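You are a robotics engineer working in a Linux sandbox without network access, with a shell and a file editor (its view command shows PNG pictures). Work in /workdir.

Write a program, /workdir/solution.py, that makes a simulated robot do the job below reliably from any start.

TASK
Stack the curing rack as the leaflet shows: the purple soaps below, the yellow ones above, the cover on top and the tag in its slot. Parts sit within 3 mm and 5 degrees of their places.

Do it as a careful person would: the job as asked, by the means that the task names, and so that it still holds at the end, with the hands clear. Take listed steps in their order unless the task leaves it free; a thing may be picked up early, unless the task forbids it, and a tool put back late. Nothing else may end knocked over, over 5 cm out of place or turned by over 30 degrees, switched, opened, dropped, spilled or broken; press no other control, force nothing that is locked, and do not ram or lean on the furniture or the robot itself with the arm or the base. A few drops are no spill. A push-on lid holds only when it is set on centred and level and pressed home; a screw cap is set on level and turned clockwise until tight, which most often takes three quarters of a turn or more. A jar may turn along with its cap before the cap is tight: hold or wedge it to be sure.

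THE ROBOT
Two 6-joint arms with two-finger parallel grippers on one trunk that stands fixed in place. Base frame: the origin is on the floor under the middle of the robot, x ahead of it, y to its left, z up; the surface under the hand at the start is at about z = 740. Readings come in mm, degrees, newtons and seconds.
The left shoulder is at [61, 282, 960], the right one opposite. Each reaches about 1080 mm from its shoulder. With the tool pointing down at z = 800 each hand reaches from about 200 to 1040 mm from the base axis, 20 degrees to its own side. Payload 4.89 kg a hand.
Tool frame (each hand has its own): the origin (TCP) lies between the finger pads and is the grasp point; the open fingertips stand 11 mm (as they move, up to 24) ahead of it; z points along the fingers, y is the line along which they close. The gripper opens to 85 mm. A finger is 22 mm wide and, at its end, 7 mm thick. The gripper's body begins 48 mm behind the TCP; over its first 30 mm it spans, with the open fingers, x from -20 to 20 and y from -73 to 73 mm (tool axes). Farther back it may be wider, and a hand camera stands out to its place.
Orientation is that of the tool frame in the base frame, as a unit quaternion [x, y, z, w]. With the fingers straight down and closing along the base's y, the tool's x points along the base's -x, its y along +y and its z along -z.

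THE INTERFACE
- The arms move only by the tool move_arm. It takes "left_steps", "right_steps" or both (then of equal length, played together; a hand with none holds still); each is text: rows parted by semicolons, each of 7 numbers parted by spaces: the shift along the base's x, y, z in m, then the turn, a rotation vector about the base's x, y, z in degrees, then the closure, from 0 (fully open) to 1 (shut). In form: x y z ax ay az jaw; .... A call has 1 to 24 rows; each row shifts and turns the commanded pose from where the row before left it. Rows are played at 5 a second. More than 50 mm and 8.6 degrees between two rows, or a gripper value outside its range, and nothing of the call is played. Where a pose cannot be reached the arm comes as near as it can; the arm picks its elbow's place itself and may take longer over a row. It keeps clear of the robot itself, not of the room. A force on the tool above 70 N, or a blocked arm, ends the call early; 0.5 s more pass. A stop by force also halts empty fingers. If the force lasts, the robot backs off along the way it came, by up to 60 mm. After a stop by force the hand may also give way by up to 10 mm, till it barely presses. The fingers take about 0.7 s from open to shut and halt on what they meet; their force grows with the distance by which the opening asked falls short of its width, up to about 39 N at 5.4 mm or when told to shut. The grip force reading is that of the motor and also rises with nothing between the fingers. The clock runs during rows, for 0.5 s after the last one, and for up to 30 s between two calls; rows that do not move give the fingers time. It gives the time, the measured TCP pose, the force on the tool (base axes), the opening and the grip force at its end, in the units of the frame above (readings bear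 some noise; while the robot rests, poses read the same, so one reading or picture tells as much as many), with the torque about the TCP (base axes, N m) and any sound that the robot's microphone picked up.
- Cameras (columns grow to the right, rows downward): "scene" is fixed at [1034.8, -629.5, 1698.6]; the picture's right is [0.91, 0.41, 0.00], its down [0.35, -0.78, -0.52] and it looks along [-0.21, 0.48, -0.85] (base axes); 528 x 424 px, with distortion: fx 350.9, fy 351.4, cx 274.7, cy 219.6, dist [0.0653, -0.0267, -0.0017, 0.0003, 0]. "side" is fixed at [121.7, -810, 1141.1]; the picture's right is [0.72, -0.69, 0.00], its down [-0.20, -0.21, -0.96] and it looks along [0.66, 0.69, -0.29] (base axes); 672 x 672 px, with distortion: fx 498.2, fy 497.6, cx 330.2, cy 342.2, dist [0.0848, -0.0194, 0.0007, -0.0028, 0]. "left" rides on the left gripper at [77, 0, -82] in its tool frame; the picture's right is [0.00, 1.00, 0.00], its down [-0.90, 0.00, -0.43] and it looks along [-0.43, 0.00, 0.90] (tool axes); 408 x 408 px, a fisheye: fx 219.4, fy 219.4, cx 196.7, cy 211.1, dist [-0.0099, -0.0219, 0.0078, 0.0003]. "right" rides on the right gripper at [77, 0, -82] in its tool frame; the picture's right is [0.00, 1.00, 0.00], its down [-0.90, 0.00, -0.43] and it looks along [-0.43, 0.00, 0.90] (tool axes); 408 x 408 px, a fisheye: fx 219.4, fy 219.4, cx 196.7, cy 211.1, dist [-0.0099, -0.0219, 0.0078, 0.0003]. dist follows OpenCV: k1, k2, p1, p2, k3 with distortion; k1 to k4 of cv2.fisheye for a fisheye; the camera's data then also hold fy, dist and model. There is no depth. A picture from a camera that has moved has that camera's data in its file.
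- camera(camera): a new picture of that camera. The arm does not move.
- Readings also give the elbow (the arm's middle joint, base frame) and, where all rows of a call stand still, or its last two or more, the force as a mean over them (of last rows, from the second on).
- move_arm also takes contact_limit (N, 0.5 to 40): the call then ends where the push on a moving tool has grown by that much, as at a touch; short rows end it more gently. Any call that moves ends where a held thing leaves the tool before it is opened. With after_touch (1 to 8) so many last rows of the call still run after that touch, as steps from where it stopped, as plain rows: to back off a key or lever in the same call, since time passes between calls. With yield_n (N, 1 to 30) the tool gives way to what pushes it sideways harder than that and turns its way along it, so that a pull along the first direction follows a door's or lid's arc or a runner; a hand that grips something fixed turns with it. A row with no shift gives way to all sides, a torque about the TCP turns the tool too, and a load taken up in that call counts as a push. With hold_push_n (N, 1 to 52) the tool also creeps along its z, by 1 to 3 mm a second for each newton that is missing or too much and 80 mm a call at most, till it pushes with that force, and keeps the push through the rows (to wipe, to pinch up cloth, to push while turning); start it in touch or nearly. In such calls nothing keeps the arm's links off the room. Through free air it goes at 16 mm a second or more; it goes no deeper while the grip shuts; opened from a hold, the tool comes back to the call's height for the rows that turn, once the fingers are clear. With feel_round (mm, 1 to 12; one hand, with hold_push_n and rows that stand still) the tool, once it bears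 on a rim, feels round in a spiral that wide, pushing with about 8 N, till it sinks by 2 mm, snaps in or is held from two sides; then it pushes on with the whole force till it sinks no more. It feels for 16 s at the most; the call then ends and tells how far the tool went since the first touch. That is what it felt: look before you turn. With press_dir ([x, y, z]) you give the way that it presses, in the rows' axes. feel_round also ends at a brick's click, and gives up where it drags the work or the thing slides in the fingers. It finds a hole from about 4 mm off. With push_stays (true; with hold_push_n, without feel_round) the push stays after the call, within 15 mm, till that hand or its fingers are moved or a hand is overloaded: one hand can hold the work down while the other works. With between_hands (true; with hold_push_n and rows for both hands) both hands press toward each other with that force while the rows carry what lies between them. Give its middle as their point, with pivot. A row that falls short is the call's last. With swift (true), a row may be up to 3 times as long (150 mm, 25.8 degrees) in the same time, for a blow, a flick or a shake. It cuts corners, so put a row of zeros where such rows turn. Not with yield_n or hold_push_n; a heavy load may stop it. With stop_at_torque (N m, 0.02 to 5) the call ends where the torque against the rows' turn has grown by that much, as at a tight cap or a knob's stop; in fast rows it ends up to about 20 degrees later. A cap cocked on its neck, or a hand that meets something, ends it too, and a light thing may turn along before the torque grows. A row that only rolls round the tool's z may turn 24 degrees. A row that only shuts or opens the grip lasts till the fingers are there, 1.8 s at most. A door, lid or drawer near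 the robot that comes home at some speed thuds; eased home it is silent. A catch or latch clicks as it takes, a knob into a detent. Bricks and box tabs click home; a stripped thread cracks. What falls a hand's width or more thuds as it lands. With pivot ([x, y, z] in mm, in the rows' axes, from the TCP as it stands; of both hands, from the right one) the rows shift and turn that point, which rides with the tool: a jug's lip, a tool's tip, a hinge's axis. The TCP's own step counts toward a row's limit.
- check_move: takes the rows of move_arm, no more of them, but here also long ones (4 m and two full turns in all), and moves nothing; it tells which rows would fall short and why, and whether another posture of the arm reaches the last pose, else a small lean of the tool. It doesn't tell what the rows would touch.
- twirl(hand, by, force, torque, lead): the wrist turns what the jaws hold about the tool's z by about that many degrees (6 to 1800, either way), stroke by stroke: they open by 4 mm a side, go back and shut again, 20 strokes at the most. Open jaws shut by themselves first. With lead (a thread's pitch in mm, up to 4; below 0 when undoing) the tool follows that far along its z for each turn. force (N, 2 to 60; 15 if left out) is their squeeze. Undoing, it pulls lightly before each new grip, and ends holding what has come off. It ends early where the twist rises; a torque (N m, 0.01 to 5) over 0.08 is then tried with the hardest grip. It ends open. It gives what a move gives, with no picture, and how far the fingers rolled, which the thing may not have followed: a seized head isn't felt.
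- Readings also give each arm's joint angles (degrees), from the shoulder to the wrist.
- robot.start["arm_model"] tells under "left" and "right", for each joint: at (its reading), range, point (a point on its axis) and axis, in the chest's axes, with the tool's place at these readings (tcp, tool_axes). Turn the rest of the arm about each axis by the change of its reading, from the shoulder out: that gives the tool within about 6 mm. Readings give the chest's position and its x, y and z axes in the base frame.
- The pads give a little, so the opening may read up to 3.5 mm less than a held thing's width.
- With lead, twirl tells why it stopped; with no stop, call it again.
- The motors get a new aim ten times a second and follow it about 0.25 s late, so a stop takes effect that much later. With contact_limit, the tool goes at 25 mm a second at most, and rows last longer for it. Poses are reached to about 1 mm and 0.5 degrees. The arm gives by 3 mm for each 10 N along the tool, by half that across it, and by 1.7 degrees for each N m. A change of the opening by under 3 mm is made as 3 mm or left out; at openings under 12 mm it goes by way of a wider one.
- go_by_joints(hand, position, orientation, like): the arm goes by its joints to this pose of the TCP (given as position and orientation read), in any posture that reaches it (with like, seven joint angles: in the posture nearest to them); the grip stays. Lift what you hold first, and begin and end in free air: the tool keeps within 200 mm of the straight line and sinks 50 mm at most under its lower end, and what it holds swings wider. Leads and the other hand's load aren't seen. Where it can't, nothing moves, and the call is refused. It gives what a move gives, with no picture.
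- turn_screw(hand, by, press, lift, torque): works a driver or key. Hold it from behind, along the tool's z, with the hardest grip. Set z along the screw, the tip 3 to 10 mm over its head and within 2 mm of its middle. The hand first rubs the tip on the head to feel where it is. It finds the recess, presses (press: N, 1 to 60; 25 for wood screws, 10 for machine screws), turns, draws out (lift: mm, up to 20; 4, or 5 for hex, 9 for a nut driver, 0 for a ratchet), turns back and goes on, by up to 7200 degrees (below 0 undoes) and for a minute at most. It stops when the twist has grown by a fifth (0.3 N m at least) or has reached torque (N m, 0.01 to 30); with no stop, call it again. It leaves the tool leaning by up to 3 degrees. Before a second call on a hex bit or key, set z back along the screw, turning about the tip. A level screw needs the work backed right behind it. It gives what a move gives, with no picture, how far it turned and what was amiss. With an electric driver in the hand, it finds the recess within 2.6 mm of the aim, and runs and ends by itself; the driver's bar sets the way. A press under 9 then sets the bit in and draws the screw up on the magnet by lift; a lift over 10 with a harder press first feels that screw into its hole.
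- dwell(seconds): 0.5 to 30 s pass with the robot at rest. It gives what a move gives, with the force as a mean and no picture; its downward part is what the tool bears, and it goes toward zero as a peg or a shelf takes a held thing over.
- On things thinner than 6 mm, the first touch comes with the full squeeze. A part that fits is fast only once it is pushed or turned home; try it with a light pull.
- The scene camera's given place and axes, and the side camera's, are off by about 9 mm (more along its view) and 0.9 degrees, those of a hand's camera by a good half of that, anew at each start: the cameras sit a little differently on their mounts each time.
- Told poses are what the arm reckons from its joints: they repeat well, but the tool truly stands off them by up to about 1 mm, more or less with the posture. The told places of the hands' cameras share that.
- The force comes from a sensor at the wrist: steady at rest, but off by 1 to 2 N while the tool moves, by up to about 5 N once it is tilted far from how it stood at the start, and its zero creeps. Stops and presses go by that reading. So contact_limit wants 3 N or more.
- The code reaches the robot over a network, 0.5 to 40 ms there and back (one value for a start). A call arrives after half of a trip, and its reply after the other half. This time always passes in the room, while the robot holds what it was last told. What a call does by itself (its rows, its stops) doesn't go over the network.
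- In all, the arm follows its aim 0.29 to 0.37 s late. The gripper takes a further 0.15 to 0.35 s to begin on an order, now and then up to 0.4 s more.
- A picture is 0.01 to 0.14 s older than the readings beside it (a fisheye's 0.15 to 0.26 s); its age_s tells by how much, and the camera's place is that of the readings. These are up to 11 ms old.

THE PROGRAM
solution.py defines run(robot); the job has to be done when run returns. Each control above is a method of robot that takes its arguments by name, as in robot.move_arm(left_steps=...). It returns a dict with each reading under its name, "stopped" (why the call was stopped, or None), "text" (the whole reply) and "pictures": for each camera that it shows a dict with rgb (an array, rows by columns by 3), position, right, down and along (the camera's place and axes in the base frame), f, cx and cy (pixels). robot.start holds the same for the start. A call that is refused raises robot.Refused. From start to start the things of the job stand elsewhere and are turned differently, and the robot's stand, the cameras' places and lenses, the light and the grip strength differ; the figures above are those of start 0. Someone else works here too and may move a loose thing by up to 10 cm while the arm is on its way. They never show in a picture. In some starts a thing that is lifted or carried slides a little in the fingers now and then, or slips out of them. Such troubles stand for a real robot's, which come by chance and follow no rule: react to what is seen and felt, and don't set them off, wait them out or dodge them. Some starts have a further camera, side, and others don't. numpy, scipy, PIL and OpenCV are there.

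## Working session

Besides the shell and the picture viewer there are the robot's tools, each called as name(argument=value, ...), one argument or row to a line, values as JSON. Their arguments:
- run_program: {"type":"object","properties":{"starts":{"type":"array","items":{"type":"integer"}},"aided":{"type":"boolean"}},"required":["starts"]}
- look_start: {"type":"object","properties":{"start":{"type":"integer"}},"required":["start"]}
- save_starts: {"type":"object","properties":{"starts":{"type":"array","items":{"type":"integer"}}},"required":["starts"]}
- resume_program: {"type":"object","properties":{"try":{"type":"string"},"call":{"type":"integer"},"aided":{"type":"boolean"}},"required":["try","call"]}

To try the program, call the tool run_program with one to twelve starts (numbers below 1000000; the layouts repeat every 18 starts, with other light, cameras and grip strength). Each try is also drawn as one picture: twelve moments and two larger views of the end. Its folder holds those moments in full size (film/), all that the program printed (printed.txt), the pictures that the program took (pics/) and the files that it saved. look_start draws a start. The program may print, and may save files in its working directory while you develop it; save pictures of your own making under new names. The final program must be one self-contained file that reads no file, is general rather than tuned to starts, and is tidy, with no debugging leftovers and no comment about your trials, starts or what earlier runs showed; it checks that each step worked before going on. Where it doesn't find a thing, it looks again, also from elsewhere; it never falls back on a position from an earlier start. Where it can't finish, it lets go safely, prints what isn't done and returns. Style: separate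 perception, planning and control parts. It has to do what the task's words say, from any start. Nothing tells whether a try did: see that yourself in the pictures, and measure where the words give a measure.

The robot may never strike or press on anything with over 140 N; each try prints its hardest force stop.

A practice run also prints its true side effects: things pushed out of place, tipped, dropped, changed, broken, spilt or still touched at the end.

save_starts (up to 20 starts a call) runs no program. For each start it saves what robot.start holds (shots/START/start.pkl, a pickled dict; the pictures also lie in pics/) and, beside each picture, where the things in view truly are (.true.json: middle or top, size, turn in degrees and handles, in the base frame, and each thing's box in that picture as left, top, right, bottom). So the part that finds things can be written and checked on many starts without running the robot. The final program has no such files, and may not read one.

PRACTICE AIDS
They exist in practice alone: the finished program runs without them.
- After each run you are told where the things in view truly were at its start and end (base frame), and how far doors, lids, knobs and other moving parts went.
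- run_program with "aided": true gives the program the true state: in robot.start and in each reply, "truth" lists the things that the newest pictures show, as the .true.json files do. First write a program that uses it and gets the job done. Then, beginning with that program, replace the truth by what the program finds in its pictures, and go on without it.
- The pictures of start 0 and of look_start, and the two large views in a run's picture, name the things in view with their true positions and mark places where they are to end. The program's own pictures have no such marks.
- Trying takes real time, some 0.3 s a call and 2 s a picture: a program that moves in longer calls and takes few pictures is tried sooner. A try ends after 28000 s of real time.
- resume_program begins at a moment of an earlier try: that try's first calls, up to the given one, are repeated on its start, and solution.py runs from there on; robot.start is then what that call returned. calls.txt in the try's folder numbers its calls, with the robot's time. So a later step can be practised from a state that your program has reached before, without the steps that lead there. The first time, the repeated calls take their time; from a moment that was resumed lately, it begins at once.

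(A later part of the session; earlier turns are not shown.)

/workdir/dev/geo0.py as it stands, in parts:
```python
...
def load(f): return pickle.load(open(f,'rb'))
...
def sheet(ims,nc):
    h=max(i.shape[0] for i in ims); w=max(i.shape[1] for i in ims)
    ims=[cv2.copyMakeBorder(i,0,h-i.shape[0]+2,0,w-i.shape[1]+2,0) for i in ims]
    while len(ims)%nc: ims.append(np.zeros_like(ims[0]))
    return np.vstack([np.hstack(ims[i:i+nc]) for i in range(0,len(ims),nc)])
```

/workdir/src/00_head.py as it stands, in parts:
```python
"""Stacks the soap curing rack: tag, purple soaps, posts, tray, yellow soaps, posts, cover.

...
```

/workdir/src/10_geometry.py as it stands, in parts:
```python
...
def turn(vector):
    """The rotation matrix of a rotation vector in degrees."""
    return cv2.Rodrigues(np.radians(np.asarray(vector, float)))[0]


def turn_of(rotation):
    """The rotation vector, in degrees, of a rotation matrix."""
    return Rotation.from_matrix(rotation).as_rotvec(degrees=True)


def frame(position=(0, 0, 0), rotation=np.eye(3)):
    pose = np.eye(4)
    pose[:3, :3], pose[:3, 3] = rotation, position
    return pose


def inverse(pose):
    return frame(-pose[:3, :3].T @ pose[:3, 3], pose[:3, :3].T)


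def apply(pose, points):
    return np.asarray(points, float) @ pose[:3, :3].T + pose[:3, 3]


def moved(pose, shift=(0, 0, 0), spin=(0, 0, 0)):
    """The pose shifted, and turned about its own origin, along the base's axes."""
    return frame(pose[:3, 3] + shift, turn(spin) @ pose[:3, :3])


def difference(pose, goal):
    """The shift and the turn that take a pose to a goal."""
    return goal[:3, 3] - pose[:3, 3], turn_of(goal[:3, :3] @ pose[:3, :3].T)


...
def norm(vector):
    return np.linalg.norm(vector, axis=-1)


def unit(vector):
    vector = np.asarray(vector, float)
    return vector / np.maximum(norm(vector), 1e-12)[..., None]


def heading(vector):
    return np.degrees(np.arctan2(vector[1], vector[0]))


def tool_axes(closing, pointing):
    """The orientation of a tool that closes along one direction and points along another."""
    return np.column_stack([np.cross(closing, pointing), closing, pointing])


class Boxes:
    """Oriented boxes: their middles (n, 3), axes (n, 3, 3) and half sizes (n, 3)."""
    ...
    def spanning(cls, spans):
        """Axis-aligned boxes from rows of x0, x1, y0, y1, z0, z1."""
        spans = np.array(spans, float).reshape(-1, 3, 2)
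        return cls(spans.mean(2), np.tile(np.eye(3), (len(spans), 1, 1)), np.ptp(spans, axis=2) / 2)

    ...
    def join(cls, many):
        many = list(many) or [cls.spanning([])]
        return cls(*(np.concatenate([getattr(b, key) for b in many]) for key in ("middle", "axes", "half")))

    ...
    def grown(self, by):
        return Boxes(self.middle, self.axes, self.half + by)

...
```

View /workdir/tmp/a.png

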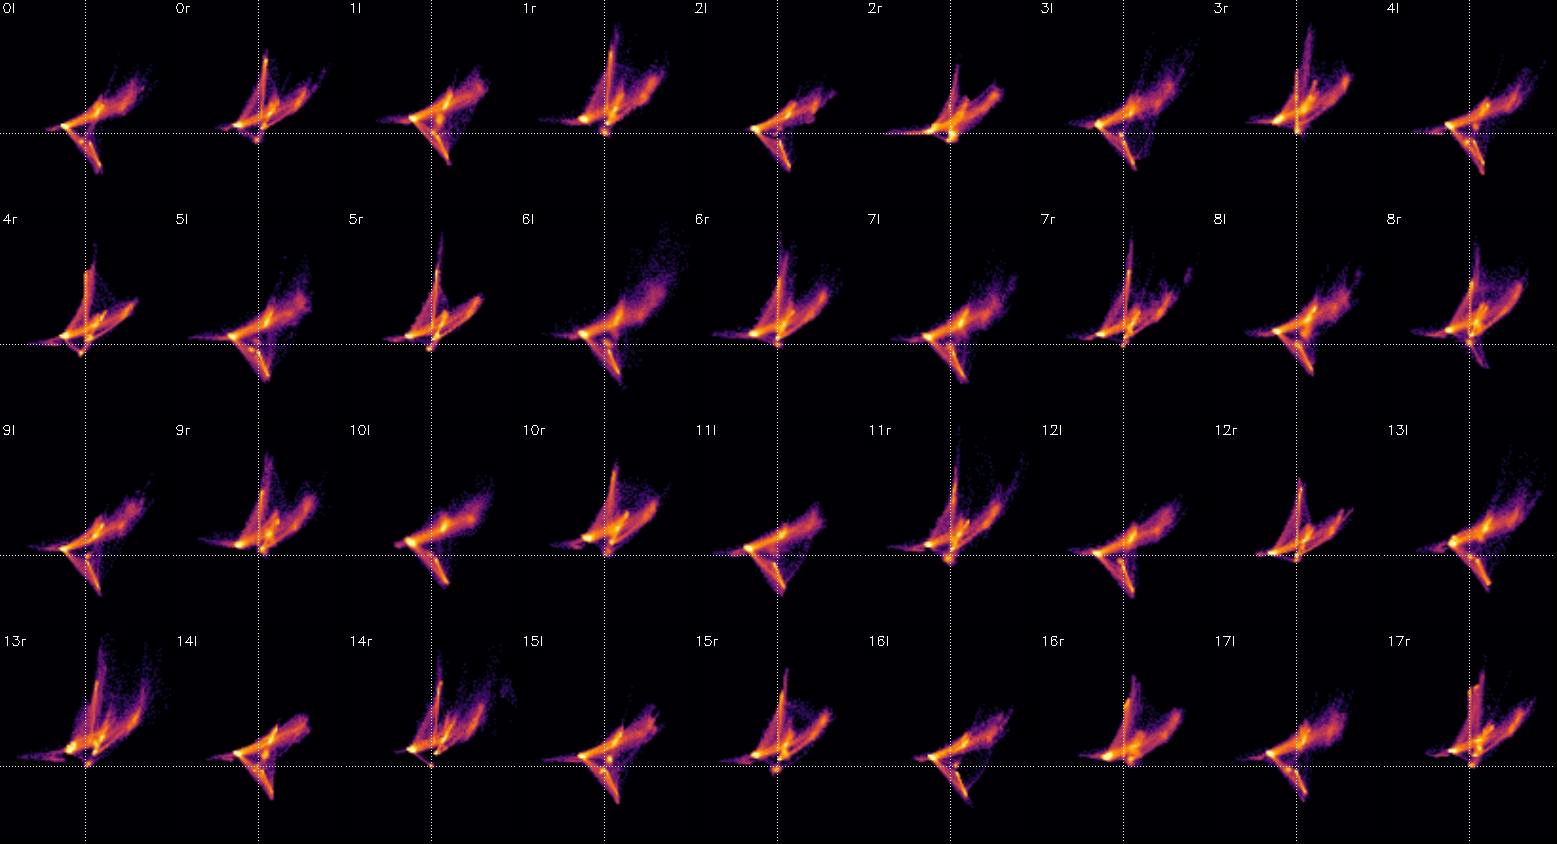

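```bash
cd /workdir
cat > src/20_models.py <<'EOF'
# ======================================================================================
# Models: the parts of the kit, the gripper and the arm
# ======================================================================================

GREEN, WOOD, RED, TEAL, PURPLE, YELLOW, CLOTH, DARK = range(8)

BENCH_HEIGHT = 740.0
MAT_THICKNESS = 9.0
MAT_HALF = (170.0, 420.0)
HOLES = [(x, y) for x in (54.0, -54.0) for y in (118.0, -118.0)]
BAYS = (-72.3, -24.1, 24.1, 72.3)
DECK_THICKNESS, BAY_DEPTH = 24.0, 12.0
SLOT_X, SLOT_FLOOR, SLOT_DEPTH = -60.2, 16.0, 14.0
POST_BODY, PIN_LENGTH = 72.0, 10.0
HALF_TURNS = [frame(rotation=turn(180 * axis)) for axis in (X, Y, Z)]


def span(x, y, z):
    """The span of a box; a single number stands for that much to either side."""
    return [edge for side in (x, y, z) for edge in (sorted(side) if np.ndim(side) else (-side, side))]


class Shape:
    """How a kind of part is made, which poses of it look alike, and how it can rest."""

    def __init__(self, name, pieces, hull, alike=(), stances=(np.eye(3),)):
        self.name = name
        self.boxes = Boxes.spanning([piece[1] for piece in pieces])
        self.colours = np.array([piece[0] for piece in pieces])
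        self.round = np.array([len(piece) > 2 for piece in pieces])
        self.hull = Boxes.spanning(hull)
        self.alike = [np.eye(4), *alike]
        self.stances = [frame(-apply(frame(rotation=r), self.hull.corners())[:, 2].min() * Z, r)
                        for r in stances]
        self.size = np.ptp(self.hull.corners(), axis=0)
        self.edges = self._edges()

    def _edges(self):
        """Points on the edges, each with the edge's direction: an array (n, 2, 3)."""
        found = []
        step = 2.0 if self.size.max() < 100 else 4.0
        for middle, half, is_rod in zip(self.boxes.middle, self.boxes.half, self.round):
            if is_rod:
                for angle in np.radians(np.arange(0, 360, 15)):
                    out = np.array([np.cos(angle), np.sin(angle), 0.0])
                    found += [(middle + half[0] * out + end * half[2] * Z, np.cross(Z, out))
                              for end in ((1, -1) if half[2] > 1 else (1,))]
                continue
            for axis, first, second in itertools.product(range(3), (-1, 1), (-1, 1)):
                count = int((2 * half[axis] - 2) / step)
                for along in (np.arange(count) - (count - 1) / 2) * step / half[axis]:
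                    found.append((middle + half * np.roll((along, first, second), axis), np.eye(3)[axis]))
        return np.array(found)

    def outline(self, eye):
        """The edges, and the sides of the rods, as seen from a point in the part's own frame."""
        found = [self.edges]
        for middle, half in zip(self.boxes.middle[self.round], self.boxes.half[self.round]):
            towards = (eye - middle) * (1, 1, 0)
            if half[2] > 1 and norm(towards) > half[0]:
                heights = np.arange(1.5 - half[2], half[2] - 1, 2.0)[:, None] * Z
                for side in (-1, 1):
                    out = turn(side * np.degrees(np.arccos(half[0] / norm(towards))) * Z) @ unit(towards)
                    points = middle + half[0] * out + heights
                    found.append(np.stack([points, np.tile(Z, (len(points), 1))], 1))
        return np.concatenate(found)


def end_bars(foot):
    top = foot + DECK_THICKNESS
    bars = [(WOOD, span(67, (106 * s, 130 * s), (foot, top))) for s in (-1, 1)]
    return bars + [(DARK, span((x - 5.5, x + 5.5), (y - 5.5, y + 5.5), (top - 0.1, top + 0.02)), "rod")
                   for x, y in HOLES]


def deck(foot):
    """The pieces and the hull of a frame with four bays, its underside at that height."""
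    pieces, hull = end_bars(foot), []
    for s in (-1, 1):
        pieces += [(WOOD, span((43.5 * s, 51.5 * s), 106, (foot, foot + 21))),
                   (WOOD, span((26 * s, 43.5 * s), 106, (foot, foot + BAY_DEPTH)))]
        pieces += [(RED, span((26 * s, 43.5 * s), (y - 9.5, y + 9.5), (foot + BAY_DEPTH, foot + 20)))
                   for y in 48.2 * np.arange(-2, 3)]
        hull += [span(67, (106 * s, 130 * s), (0, foot + DECK_THICKNESS)),
                 span((26 * s, 51.5 * s), 106, (foot, foot + 21))]
    return pieces, hull


def base_shape():
    pieces, hull = deck(10)
    pieces += [(RED, span(67, (106 * s, 130 * s), (0, 10))) for s in (-1, 1)]
    pieces += [(RED, span(x, 44.8, (10, 30))) for x in ((-68.8, SLOT_X - 2.5), (SLOT_X + 2.5, -51.5))]
    pieces += [(RED, span((SLOT_X - 2.5, SLOT_X + 2.5), (38.2 * s, 44.8 * s), (10, 30))) for s in (-1, 1)]
    pieces += [(DARK, span((SLOT_X - 2.5, SLOT_X + 2.5), 38.2, (10, SLOT_FLOOR)))]
    return Shape("base", pieces, hull + [span((-69, -51), 45, (10, 30))])


def cover_shape():
    handle = span(9, 39.5, (26, 49.5))
    pieces = end_bars(0) + [(WOOD, span((54 * s, 67 * s), 106, (10, 24))) for s in (-1, 1)]
    pieces += [(CLOTH, span(54, 106, (22.5, 23.5))), (RED, span(9.5, 106.5, (23.5, 26))), (RED, handle)]
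    return Shape("cover", pieces, [span(67, 130, (0, 26)), handle], HALF_TURNS[2:])


def soap_shape(name, colour):
    return Shape(name, [(colour, span(39.8, 12.8, 28.8))], [span(40, 13, 29)], HALF_TURNS,
                 [np.eye(3), turn(90 * X), turn(90 * Y)])


def post_shape():
    end = POST_BODY / 2
    body = span(10, 10, end)
    pins = [span(5, 5, (end * s, (end + PIN_LENGTH) * s)) for s in (-1, 1)]
    seen = [body] + [span(5, 5, (end * s, (end + PIN_LENGTH - 0.8) * s)) for s in (-1, 1)]
    return Shape("post", [(RED, piece, "rod") for piece in seen], [body] + pins, HALF_TURNS[:1],
                 [np.eye(3), turn(90 * Y)])


def plain_shape(name, colour, box, *more):
    return Shape(name, [(colour, box)], [box], *more)


BASE = base_shape()
TRAY = Shape("tray", *deck(0), HALF_TURNS[2:])
COVER = cover_shape()
POST = post_shape()
PURPLE_SOAP, YELLOW_SOAP = soap_shape("purple soap", PURPLE), soap_shape("yellow soap", YELLOW)
TAG = plain_shape("tag", TEAL, span(1, 37.5, 20), HALF_TURNS[2:], [np.eye(3), turn(90 * Y)])
MAT = plain_shape("mat", GREEN, span(*MAT_HALF, (-MAT_THICKNESS, 0)))
TAG_HOLDER = plain_shape("tag holder", WOOD, span(6, 42, (-20, -10)))
POST_HOLDER = Shape("post holder", [(WOOD, span(13, 13, (-46, -36)), "rod")], [span(13, 13, (-46, -36))])
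DECKS, SOAPS = (BASE, TRAY, COVER), (PURPLE_SOAP, YELLOW_SOAP)
KIT = {BASE: 1, TRAY: 1, COVER: 1, PURPLE_SOAP: 4, YELLOW_SOAP: 4, POST: 8, TAG: 1}


class Part:
    """One thing on the bench, where it is believed to be."""

    def __init__(self, shape, pose):
        self.shape, self.pose = shape, pose

    @property
    def position(self):
        return self.pose[:3, 3]

    def hull(self):
        return self.shape.hull.at(self.pose)


FULL_OPENING = 85.3


def fingertip(opening):
    """How far the fingertips stand ahead of the TCP; they swing forward as they close."""
    return np.sqrt(57.5 ** 2 - (opening / 2 - 5.65) ** 2) - 33.0


def fingers(opening):
    """The fingers and their links, in the tool frame; the two pads come first."""
    half, tip = opening / 2, fingertip(opening)
    pads = [span(11, (half * s, (half + 7.5) * s), (tip - 38, tip)) for s in (-1, 1)]
    joints = [span(13.5, ((half + 1) * s, (half + out) * s), (tip - back, tip - front))
              for s in (-1, 1) for out, front, back in ((15, 30, 50), (31, 42, 58))]
    links = []
    for s in (-1, 1):
        knuckle, elbow = (0, (half + 7.5) * s, tip - 44.5), (0, (half + 25.5) * s, tip - 51)
        crank = (0, (62.3 - (42.65 - half) ** 2 / 330) * s, -80 + (42.65 - half) * 0.5)
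        links += [Boxes.bar((0, 13.2 * s, -77.5), knuckle, X, 19.5, 6.5), Boxes.bar(crank, elbow, X, 19.5, 8),
                  Boxes.bar((0, 30 * s, -83.5), crank, X, 14, 10)]
    return Boxes.join([Boxes.spanning(pads + joints), *links])


PALM = Boxes.spanning([span(20, 42, (-85, -63)), span(38, 42, (-150, -78))])
CAMERA_ON_TOOL = frame((77, 0, -82), turn(-25.4 * Y) @ turn(90 * Z))
HAND_CAMERA = Boxes.join([Boxes.spanning([span(24, 24, (-28, 4))]).at(CAMERA_ON_TOOL),
                          Boxes.spanning([span((38, 90), 14, (-135, -100))])])
POINTING_DOWN = np.diag([-1.0, 1.0, -1.0])
Posture = namedtuple("Posture", "wrist angles bend links")


class Kinematics:
    """One arm, elbow up. Its wrist angles are pitch, lean and roll against the arm's own plane."""

    LEAST_BEND, MOST_BEND = 22.0, 150.0
    LOWEST_ANGLES, HIGHEST_ANGLES = (-55.0, -62.0, -165.0), (95.0, 62.0, 165.0)

    def __init__(self, model, chest):
        points, axes = apply(chest, model["point"]), np.array(model["axis"]) @ chest[:3, :3].T
        tcp, pointing = apply(chest, model["tcp"]), chest[:3, :3] @ np.array(model["tool_axes"])[:, 2]
        across = axes[1]
        self.shoulder = points[0]
        self.upper_arm = norm(np.cross(points[3] - points[1], across))
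        self.forearm = norm(np.cross(points[4] - points[3], across))
        self.tool_length = (tcp - points[5]) @ pointing
        wrist = tcp - self.tool_length * pointing
        self.offset = (wrist - self.shoulder) @ across
        self.wrist_length = norm(np.cross(wrist - points[4], across))

    def _plane(self, wrist):
        """The turn of the arm's plane about the vertical, for a place of the wrist."""
        out = wrist - self.shoulder
        return turn((heading(out) - np.degrees(np.arcsin(np.clip(self.offset / norm(out[:2]), -1, 1)))) * Z)

    def posture(self, tool):
        """The arm's posture for a pose of the tool, or None where it has no easy one."""
        wrist = tool[:3, 3] - self.tool_length * tool[:3, 2]
        plane = self._plane(wrist)
        own = plane.T @ tool[:3, :3] @ POINTING_DOWN
        angles = np.degrees([-np.arctan2(own[0, 2], own[2, 2]), -np.arcsin(np.clip(own[1, 2], -1, 1)),
                             np.arctan2(own[1, 0], own[1, 1])])
        if (angles < self.LOWEST_ANGLES).any() or (angles > self.HIGHEST_ANGLES).any():
            return None
        across = plane[:, 1]
        outward = unit(np.cross(tool[:3, 2], across))
        knuckle = wrist - self.wrist_length * outward
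        end = knuckle - self.offset * across
        reach = norm(end - self.shoulder)
        cosine = (reach ** 2 - self.upper_arm ** 2 - self.forearm ** 2) / (2 * self.upper_arm * self.forearm)
        bend = np.degrees(np.arccos(np.clip(cosine, -1, 1)))
        if not self.LEAST_BEND <= bend <= self.MOST_BEND:
            return None
        rise = np.degrees(np.arcsin(self.forearm * np.sin(np.radians(bend)) / reach))
        elbow = self.shoulder + self.upper_arm * turn(-rise * across) @ unit(end - self.shoulder)
        inward = np.sign(self.offset) * across
        links = [(tool[:3, 3] - 150 * tool[:3, 2], wrist - 62 * tool[:3, 2], outward, 44, 44),
                 (knuckle - 62 * outward, wrist, across, 44, 44),
                 (end - 55 * inward, knuckle, outward, 46, 46),
                 (elbow, end, across, 55, 50),
                 (self.shoulder + 138 * inward, elbow + 138 * inward, across, 70, 60)]
        return Posture(wrist, angles, bend, links)

    def tool(self, wrist, angles, height):
        """The pose of the tool with the wrist over a place and the TCP at a height."""
        pitch, lean, roll = angles
        axes = self._plane(wrist) @ turn(-pitch * Y) @ turn(lean * X) @ turn(roll * Z) @ POINTING_DOWN
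        return frame((*(wrist + self.tool_length * axes[:, 2])[:2], height), axes)


EOF
cat > src/30_perception.py <<'EOF'
# ======================================================================================
# Perception: pictures in, poses of parts out
# ======================================================================================

def ramp(values, low, high):
    return np.clip((values - low) / (high - low), 0, 1)


def sample(image, pixels):
    """The image's values between its pixels, zero outside of it."""
    flat = np.asarray(pixels, np.float32).reshape(-1, 2)
    padded = np.concatenate([flat, np.zeros((-len(flat) % 1024 + 1024, 2), np.float32)])
    values = cv2.remap(image, padded.reshape(-1, 1024, 2), None, cv2.INTER_LINEAR)
    return values.reshape(len(padded), -1)[:len(flat)].reshape(pixels.shape[:-1] + image.shape[2:])


def colour_maps(rgb):
    """How much each pixel looks like each of the kit's colours; the mat gives the white balance."""
    smooth = cv2.GaussianBlur(rgb, (0, 0), 0.6)
    logs = np.log(smooth + 4)
    red, blue, bright = logs[..., 0] - logs[..., 1], logs[..., 2] - logs[..., 1], smooth.max(2)
    mat = (np.abs(red + 0.24) < 0.13) & (np.abs(blue + 0.1) < 0.17) & (bright > 45)
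    level = 110.0
    if mat.sum() > 2000:
        red, blue = red - 0.22 - np.median(red[mat]), blue - 0.10 - np.median(blue[mat])
        level = np.median(bright[mat])
    lit, warm = ramp(bright, 0.15 * level, 0.3 * level), ramp(red, -0.12, -0.04)
    maps = np.empty((8,) + red.shape, np.float32)
    maps[GREEN] = lit * (1 - warm) * ramp(blue, -0.35, -0.25)
    maps[TEAL] = lit * ramp(-red, 0.32, 0.45) * ramp(blue, -0.35, -0.2)
    maps[RED] = lit * ramp(red + 0.3 * blue, 0.16, 0.26)
    maps[PURPLE] = lit * warm * ramp(blue, -0.02, 0.1) * ramp(bright, 0.35 * level, 0.55 * level)
    maps[YELLOW] = lit * ramp(-blue - 2.2 * red, 0.12, 0.35) * ramp(-blue, 0.18, 0.3) * warm
    maps[CLOTH] = lit * warm * ramp(-np.abs(blue + 0.06), -0.18, -0.1) * (1 - maps[RED])
    maps[WOOD] = lit * warm * ramp(-blue, 0.1, 0.18) * (1 - maps[RED]) * (1 - maps[YELLOW])
    maps[DARK] = ramp(-bright / np.maximum(cv2.dilate(bright, np.ones((13, 13))), 1), -0.6, -0.35)
    return maps


class Mount:
    """How a camera truly sits against where it is told to be."""

    def __init__(self):
        self.error = np.zeros(6)
        self.calibrated = False

    def pose(self, error=None):
        error = self.error if error is None else error
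        return frame(error[:3], turn(error[3:]))


class View:
    """One picture. For a hand's camera it also knows where the hand's own fingers hide things."""

    FIELD = np.radians(59.0)

    def __init__(self, picture, mount, tool=None, opening=FULL_OPENING):
        axes = np.column_stack([picture["right"], picture["down"], picture["along"]])
        self.told = frame(picture["position"], Rotation.from_matrix(axes).as_matrix())
        self.mount, self.tool = mount, tool
        self.focal = np.array([picture["f"], picture.get("fy", picture["f"])], float)
        self.centre = np.array([picture["cx"], picture["cy"]], float)
        self.fisheye = picture.get("model") == "fisheye"
        self.lens = np.concatenate([np.ravel(picture.get("dist", [])), np.zeros(5)])[:5]
        rgb = np.asarray(picture["rgb"], np.float32)
        self.colours = colour_maps(rgb)
        self.tones = cv2.GaussianBlur(np.sqrt(rgb + 10), (0, 0), 0.7)
        self.own = Boxes.join([] if tool is None else [fingers(opening).at(tool), PALM.at(tool)])

    @property
    def pose(self):
        return self.told @ self.mount.pose()

    @property
    def eye(self):
        return self.pose[:3, 3]

    def project(self, points, pose=None):
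        """The pixels of points; far outside the picture for those that are out of view."""
        pose = self.pose if pose is None else pose
        local = (points - pose[:3, 3]) @ pose[:3, :3]
        off_axis = np.maximum(norm(local[..., :2]), 1e-9)
        angle = np.arctan2(off_axis, local[..., 2])
        k = self.lens
        if self.fisheye:
            s = angle ** 2
            radius = angle * (1 + s * (k[0] + s * (k[1] + s * (k[2] + s * k[3]))))
        else:
            s = np.tan(np.minimum(angle, 0.9)) ** 2
            radius = np.where(angle < 0.9, np.sqrt(s) * (1 + s * (k[0] + s * (k[1] + s * k[4]))), 10.0)
        return self.centre + self.focal * local[..., :2] * (radius / off_axis)[..., None]

    def covers(self, points, margin=2.0):
        """Which points lie in the picture and are not behind the hand's own fingers."""
        pixels, rays = self.project(points), unit(points - self.eye)
        size = np.array(self.tones.shape[1::-1])
        inside = (pixels > 3).all(1) & (pixels < size - 4).all(1) & (rays @ self.pose[:3, 2] > np.cos(self.FIELD))
        hidden = self.own.grown(margin).cast(self.eye, rays, np.zeros(len(self.own.half), bool))[0]
        return inside & (hidden > norm(points - self.eye))

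    def open_area(self):
        """A mask of the pixels that show the room and not the hand."""
        height, width = self.tones.shape[:2]
        mask = np.ones((height, width), np.float32)
        if self.tool is not None:
            pixels = np.stack(np.meshgrid(np.arange(width), np.arange(height)), -1)
            mask[norm((pixels - self.centre) / self.focal) > self.FIELD - 0.03] = 0
            weights = np.linspace(0, 1, 5)[:, None, None, None]
            for corners in self.own.grown(2.0 if self.mount.calibrated else 6.0).corners().reshape(-1, 8, 3):
                points = (corners[:, None] * weights + corners * (1 - weights)).reshape(-1, 3)
                cv2.fillConvexPoly(mask, cv2.convexHull(self.project(points).astype(np.int32)), 0)
        return mask


class Scene:
    """Parts gathered for casting rays at them."""

    def __init__(self, parts):
        self.boxes = Boxes.join(part.shape.boxes.at(part.pose) for part in parts)
        self.round = np.concatenate([part.shape.round for part in parts])
        self.colours = np.concatenate([part.shape.colours for part in parts] + [[-1]])

    def cast(self, eye, points):
        """Depth, colour and normal of what is first met on the way to each point."""
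        depth, which, normal = self.boxes.cast(eye, unit(points - eye), self.round)
        return np.minimum(depth, 1e4), self.colours[which], normal


def visible_edges(part, view, others):
    """The points of a part's edges that a view should show, and the ways across them there."""
    eye = view.eye
    outline = part.shape.outline(apply(inverse(part.pose), eye))
    outline = outline[view.covers(apply(part.pose, outline[:, 0]))]
    points, tangents = apply(part.pose, outline[:, 0]), outline[:, 1] @ part.pose[:3, :3].T
    distance = norm(points - eye)
    sideways = np.cross(tangents, unit(points - eye))
    aside = unit(sideways) * (0.7 * distance / view.focal[0])[:, None]
    scene = Scene([part] + [other for other in others if other is not part])
    one, other = scene.cast(eye, points + aside), scene.cast(eye, points - aside)
    differs = (one[1] != other[1]) | ((one[2] * other[2]).sum(1) < 0.9) | (np.abs(one[0] - other[0]) > 12)
    keep = differs & (scene.cast(eye, points)[0] > distance - 0.8) & (norm(sideways) > 0.25)
    along = unit(view.project(points + 0.1 * tangents) - view.project(points))[keep]
    return outline[keep, 0], along[:, ::-1] * (1, -1)


class Trace:
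    """The contrast that a view shows along lines across the expected edges of a part."""

    STEP = 0.5

    def __init__(self, part, view, others, reach):
        self.part, self.view = part, view
        self.local, self.across = visible_edges(part, view, others)
        self.pixels = view.project(apply(part.pose, self.local))
        self.offsets = np.arange(-reach - 0.5, reach + 0.6, self.STEP)
        steps = np.arange(-reach - 1.5, reach + 1.6, self.STEP)
        lines = self.pixels[:, None] + steps[:, None] * self.across[:, None]
        along = self.across[:, None, ::-1] * (1, -1)
        tones = sum(sample(view.tones, lines + shift * along) for shift in (-1, 0, 1)) / 3
        self.contrast = norm(tones[:, 4:] - tones[:, :-4])

    def offsets_for(self, pose, camera=None):
        """How far the edges would lie from where they were expected, for other poses."""
        return ((self.view.project(apply(pose, self.local), camera) - self.pixels) * self.across).sum(1)

    def peaks(self, reach):
        """The offset of the likeliest edge on each line, and a weight: zero where there is none."""
        before, at, after = self.contrast[:, :-2], self.contrast[:, 1:-1], self.contrast[:, 2:]
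        offsets = self.offsets[1:-1]
        merit = at * (at >= before) * (at > after) * np.exp(-(offsets / reach) ** 2)
        rows, best = np.arange(len(at)), merit.argmax(1)
        before, at, after = before[rows, best], at[rows, best], after[rows, best]
        fine = 0.5 * self.STEP * (before - after) / np.minimum(before + after - 2 * at, -1e-6)
        return offsets[best] + np.clip(fine, -0.5, 0.5), ramp(at, 0.25, 1.2) * (merit[rows, best] > 0)


Fit = namedtuple("Fit", "pose share count")


def varied(pose, change, axes):
    return moved(pose, axes @ change[:3], axes @ change[3:])


def align(part, views, others, spread, axes):
    """Searches within the spread for the pose whose edges meet the most contrast."""
    traces = [Trace(part, view, others, 14) for view in views]
    contrast = np.concatenate([trace.contrast for trace in traces])
    if len(contrast) < 10:
        return part.pose
    merit = contrast / (contrast + 1.0)
    slopes = np.column_stack([np.concatenate([t.offsets_for(varied(part.pose, step, axes)) for t in traces])
                              for step in 0.1 * np.diag(spread)]) / 0.1
    rows = np.arange(len(merit))[::1 + len(merit) // 300]
    dice = np.random.default_rng(0)
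    elite = np.zeros((1, 6))
    for width, blur in ((1.0, 3.0), (0.4, 2.0), (0.2, 1.0), (0.08, 0.5), (0.04, 0.5)):
        smooth = cv2.GaussianBlur(merit, (21, 1), blur)
        tries = np.concatenate([elite, elite[dice.integers(len(elite), size=900)] + width * dice.normal(size=(900, 6))])
        columns = np.rint((tries @ slopes[rows].T - traces[0].offsets[0]) / Trace.STEP).astype(int)
        scores = smooth[rows, np.clip(columns, 0, merit.shape[1] - 1)].mean(1) - 0.002 * (tries ** 2).sum(1)
        elite = tries[np.argsort(-scores)[:12]]
    return varied(part.pose, elite[0] * spread, axes)


def fit(part, views, others, spread, axes=np.eye(3), search=True):
    """Fits a part to the edges in views. `spread`: how far off it may be, along and about the axes."""
    spread = np.asarray(spread, float)
    trial = Part(part.shape, part.pose)
    others = [other for other in others if other is not part]
    if search:
        trial.pose = align(trial, views, others, spread, axes)
    for reach in (2.5, 1.5, 1.2):
        traces = [Trace(trial, view, others, 3) for view in views]
        seen, weight = (np.concatenate(v) for v in zip(*(trace.peaks(reach) for trace in traces)))
        if len(seen) < 10:
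            return Fit(part.pose, 0.0, len(seen))
        slopes = np.column_stack([np.concatenate([t.offsets_for(varied(trial.pose, step, axes)) for t in traces])
                                  for step in 0.01 * np.eye(6)]) / 0.01
        strayed = np.concatenate([axes.T @ v for v in difference(part.pose, trial.pose)])
        change = np.zeros(6)
        for _ in range(6):
            trust = weight / (1 + ((slopes @ change - seen) / (0.35 * reach)) ** 2) ** 2
            change = np.linalg.solve(slopes.T * trust @ slopes + np.diag(spread ** -2),
                                     slopes.T @ (trust * seen) - strayed / spread ** 2)
        trial.pose = varied(trial.pose, change, axes)
    share = np.mean((np.abs(slopes @ change - seen) < 0.8) & (weight > 0.1))
    return Fit(trial.pose, share, len(seen))


def calibrate(mount, part, views, poses):
    """Finds the mount's error from views of one level part and the poses that each of them gave."""
    corners = part.shape.hull.corners()
    in_camera = [apply(inverse(view.pose) @ pose, corners) for view, pose in zip(views, poses)]

    def pose_of(values):
        return frame(values[6:9], turn(values[9:]) @ poses[0][:3, :3])

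    def priors(values):
        return [values[:3] / 8, values[3:6] / 1.0, values[9:11] / 0.3]

    def rough(values):
        camera, points = mount.pose(values[:6]), apply(pose_of(values), corners)
        gaps = [(apply(view.told @ camera, seen) - points)[:, :2].ravel() for view, seen in zip(views, in_camera)]
        return np.concatenate(gaps + priors(values) + [values[8:9] - poses[0][2, 3]])

    values = least_squares(rough, np.r_[mount.error, poses[0][:3, 3], 0, 0, 0], loss="soft_l1").x
    for reach in (4.0, 2.5, 1.5, 1.2):
        mount.error, part.pose = values[:6], pose_of(values)
        traces = [Trace(part, view, [], 5) for view in views]
        peaks = [trace.peaks(reach) for trace in traces]

        def fine(values):
            camera, pose = mount.pose(values[:6]), pose_of(values)
            gaps = [(trace.offsets_for(pose, trace.view.told @ camera) - seen) * weight
                    for trace, (seen, weight) in zip(traces, peaks)]
            return np.concatenate(gaps + priors(values))

        values = least_squares(fine, values, loss="soft_l1", f_scale=0.3 * reach, max_nfev=12).x
    mount.error, part.pose = values[:6], pose_of(values)
    return np.mean(np.concatenate([(np.abs(seen) < 1.0) & (weight > 0.1) for seen, weight in peaks]))


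EOF
cat > dev/t4.py <<'EOF'
import sys,time; sys.path.insert(0,'dev')
for f in ('00_head','10_geometry','20_models','30_perception'): exec(open(f'src/{f}.py').read())
import geo0 as g
M=Mount(); M.error=np.load('tmp/m14r.npy'); M.calibrated=True
def V(n,r):
    p=g.load(f'runs/{r}_start14/{n}.pkl'); s=p['state']
    v=View(p,M,frame(s['right_position'],Rotation.from_quat(s['right_orientation']).as_matrix()),s['right_grip_width']); v.rgb=p['rgb']; return v
ims=[]
for n,r in(('cal3','004'),('p1','005'),('p3','005'),('t3','006')):
    v=V(n,r); o=np.clip(v.rgb[...,::-1]*2.2,0,255).astype(np.uint8); m=v.open_area()>0
    v.own=v.own.grown(-2); m0=v.open_area()>0
    o[m0&~cv2.erode(m0.astype(np.uint8),np.ones((3,3))).astype(bool)]=(0,0,255); ims.append(o[150:])
    pal=np.array([(60,120,60),(130,175,200),(0,0,255),(255,255,0),(255,0,180),(0,255,255),(255,255,255),(80,0,0)],float)
    ims.append(np.clip(np.einsum('khw,kc->hwc',v.colours,pal),0,255).astype(np.uint8)[:258])
cv2.imwrite('tmp/a.png',g.sheet(ims[::2]+ims[1::2],4))
M.error=np.zeros(6); views=[V(f'cal{i}','004') for i in (0,2,3,4,5,6,7,8)]; b=Part(BASE,frame((762,-16,749))); t=time.time()
fits=[fit(b,[v],[],(6,6,4,.01,.01,1)) for v in views]
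for f in fits: print(np.round(f.pose[:3,3],1),round(f.share,2),f.count)
print(time.time()-t, calibrate(M,b,views,[f.pose for f in fits]),np.round(M.error,2),np.round(b.position,2),np.round(turn_of(b.pose[:3,:3]),2),time.time()-t)
for v in views: f=fit(b,[v],[],(3,3,3,.01,.01,1)); print(np.round(f.pose[:3,3],1),round(f.share,2),f.count,end=';')
EOF
python3 dev/t4.py
```

```text
[757.5 -15.7 742. ] 0.84 1054
[758.9 -19.9 742.6] 0.84 949
[761.3 -21.  742.6] 0.77 1185
[763.9 -21.1 742.6] 0.86 941
[760.3 -17.4 740.5] 0.9 1046
[758.1 -13.1 742.5] 0.9 1060
[761.3 -10.9 742.9] 0.82 1155
[760.4 -15.7 740.4] 0.89 1094
0.4753732681274414 0.8879817505102653 [-0.9   5.57 -3.06 -0.19  0.04  0.28] [762.   -16.22 747.62] [ 0.02  0.06 -0.35] 1.0903668403625488
[762.  -16.3 747.5] 0.86 997;[762.  -15.9 747.8] 0.84 943;[761.9 -16.  747.8] 0.77 1183;[762.1 -16.4 747.7] 0.87 921;[762.4 -16.2 747.4] 0.91 1025;[762.  -16.1 747.6] 0.9 1047;[762.  -16.4 747.5] 0.82 1153;[762.  -16.1 747.4] 0.88 1062;
```

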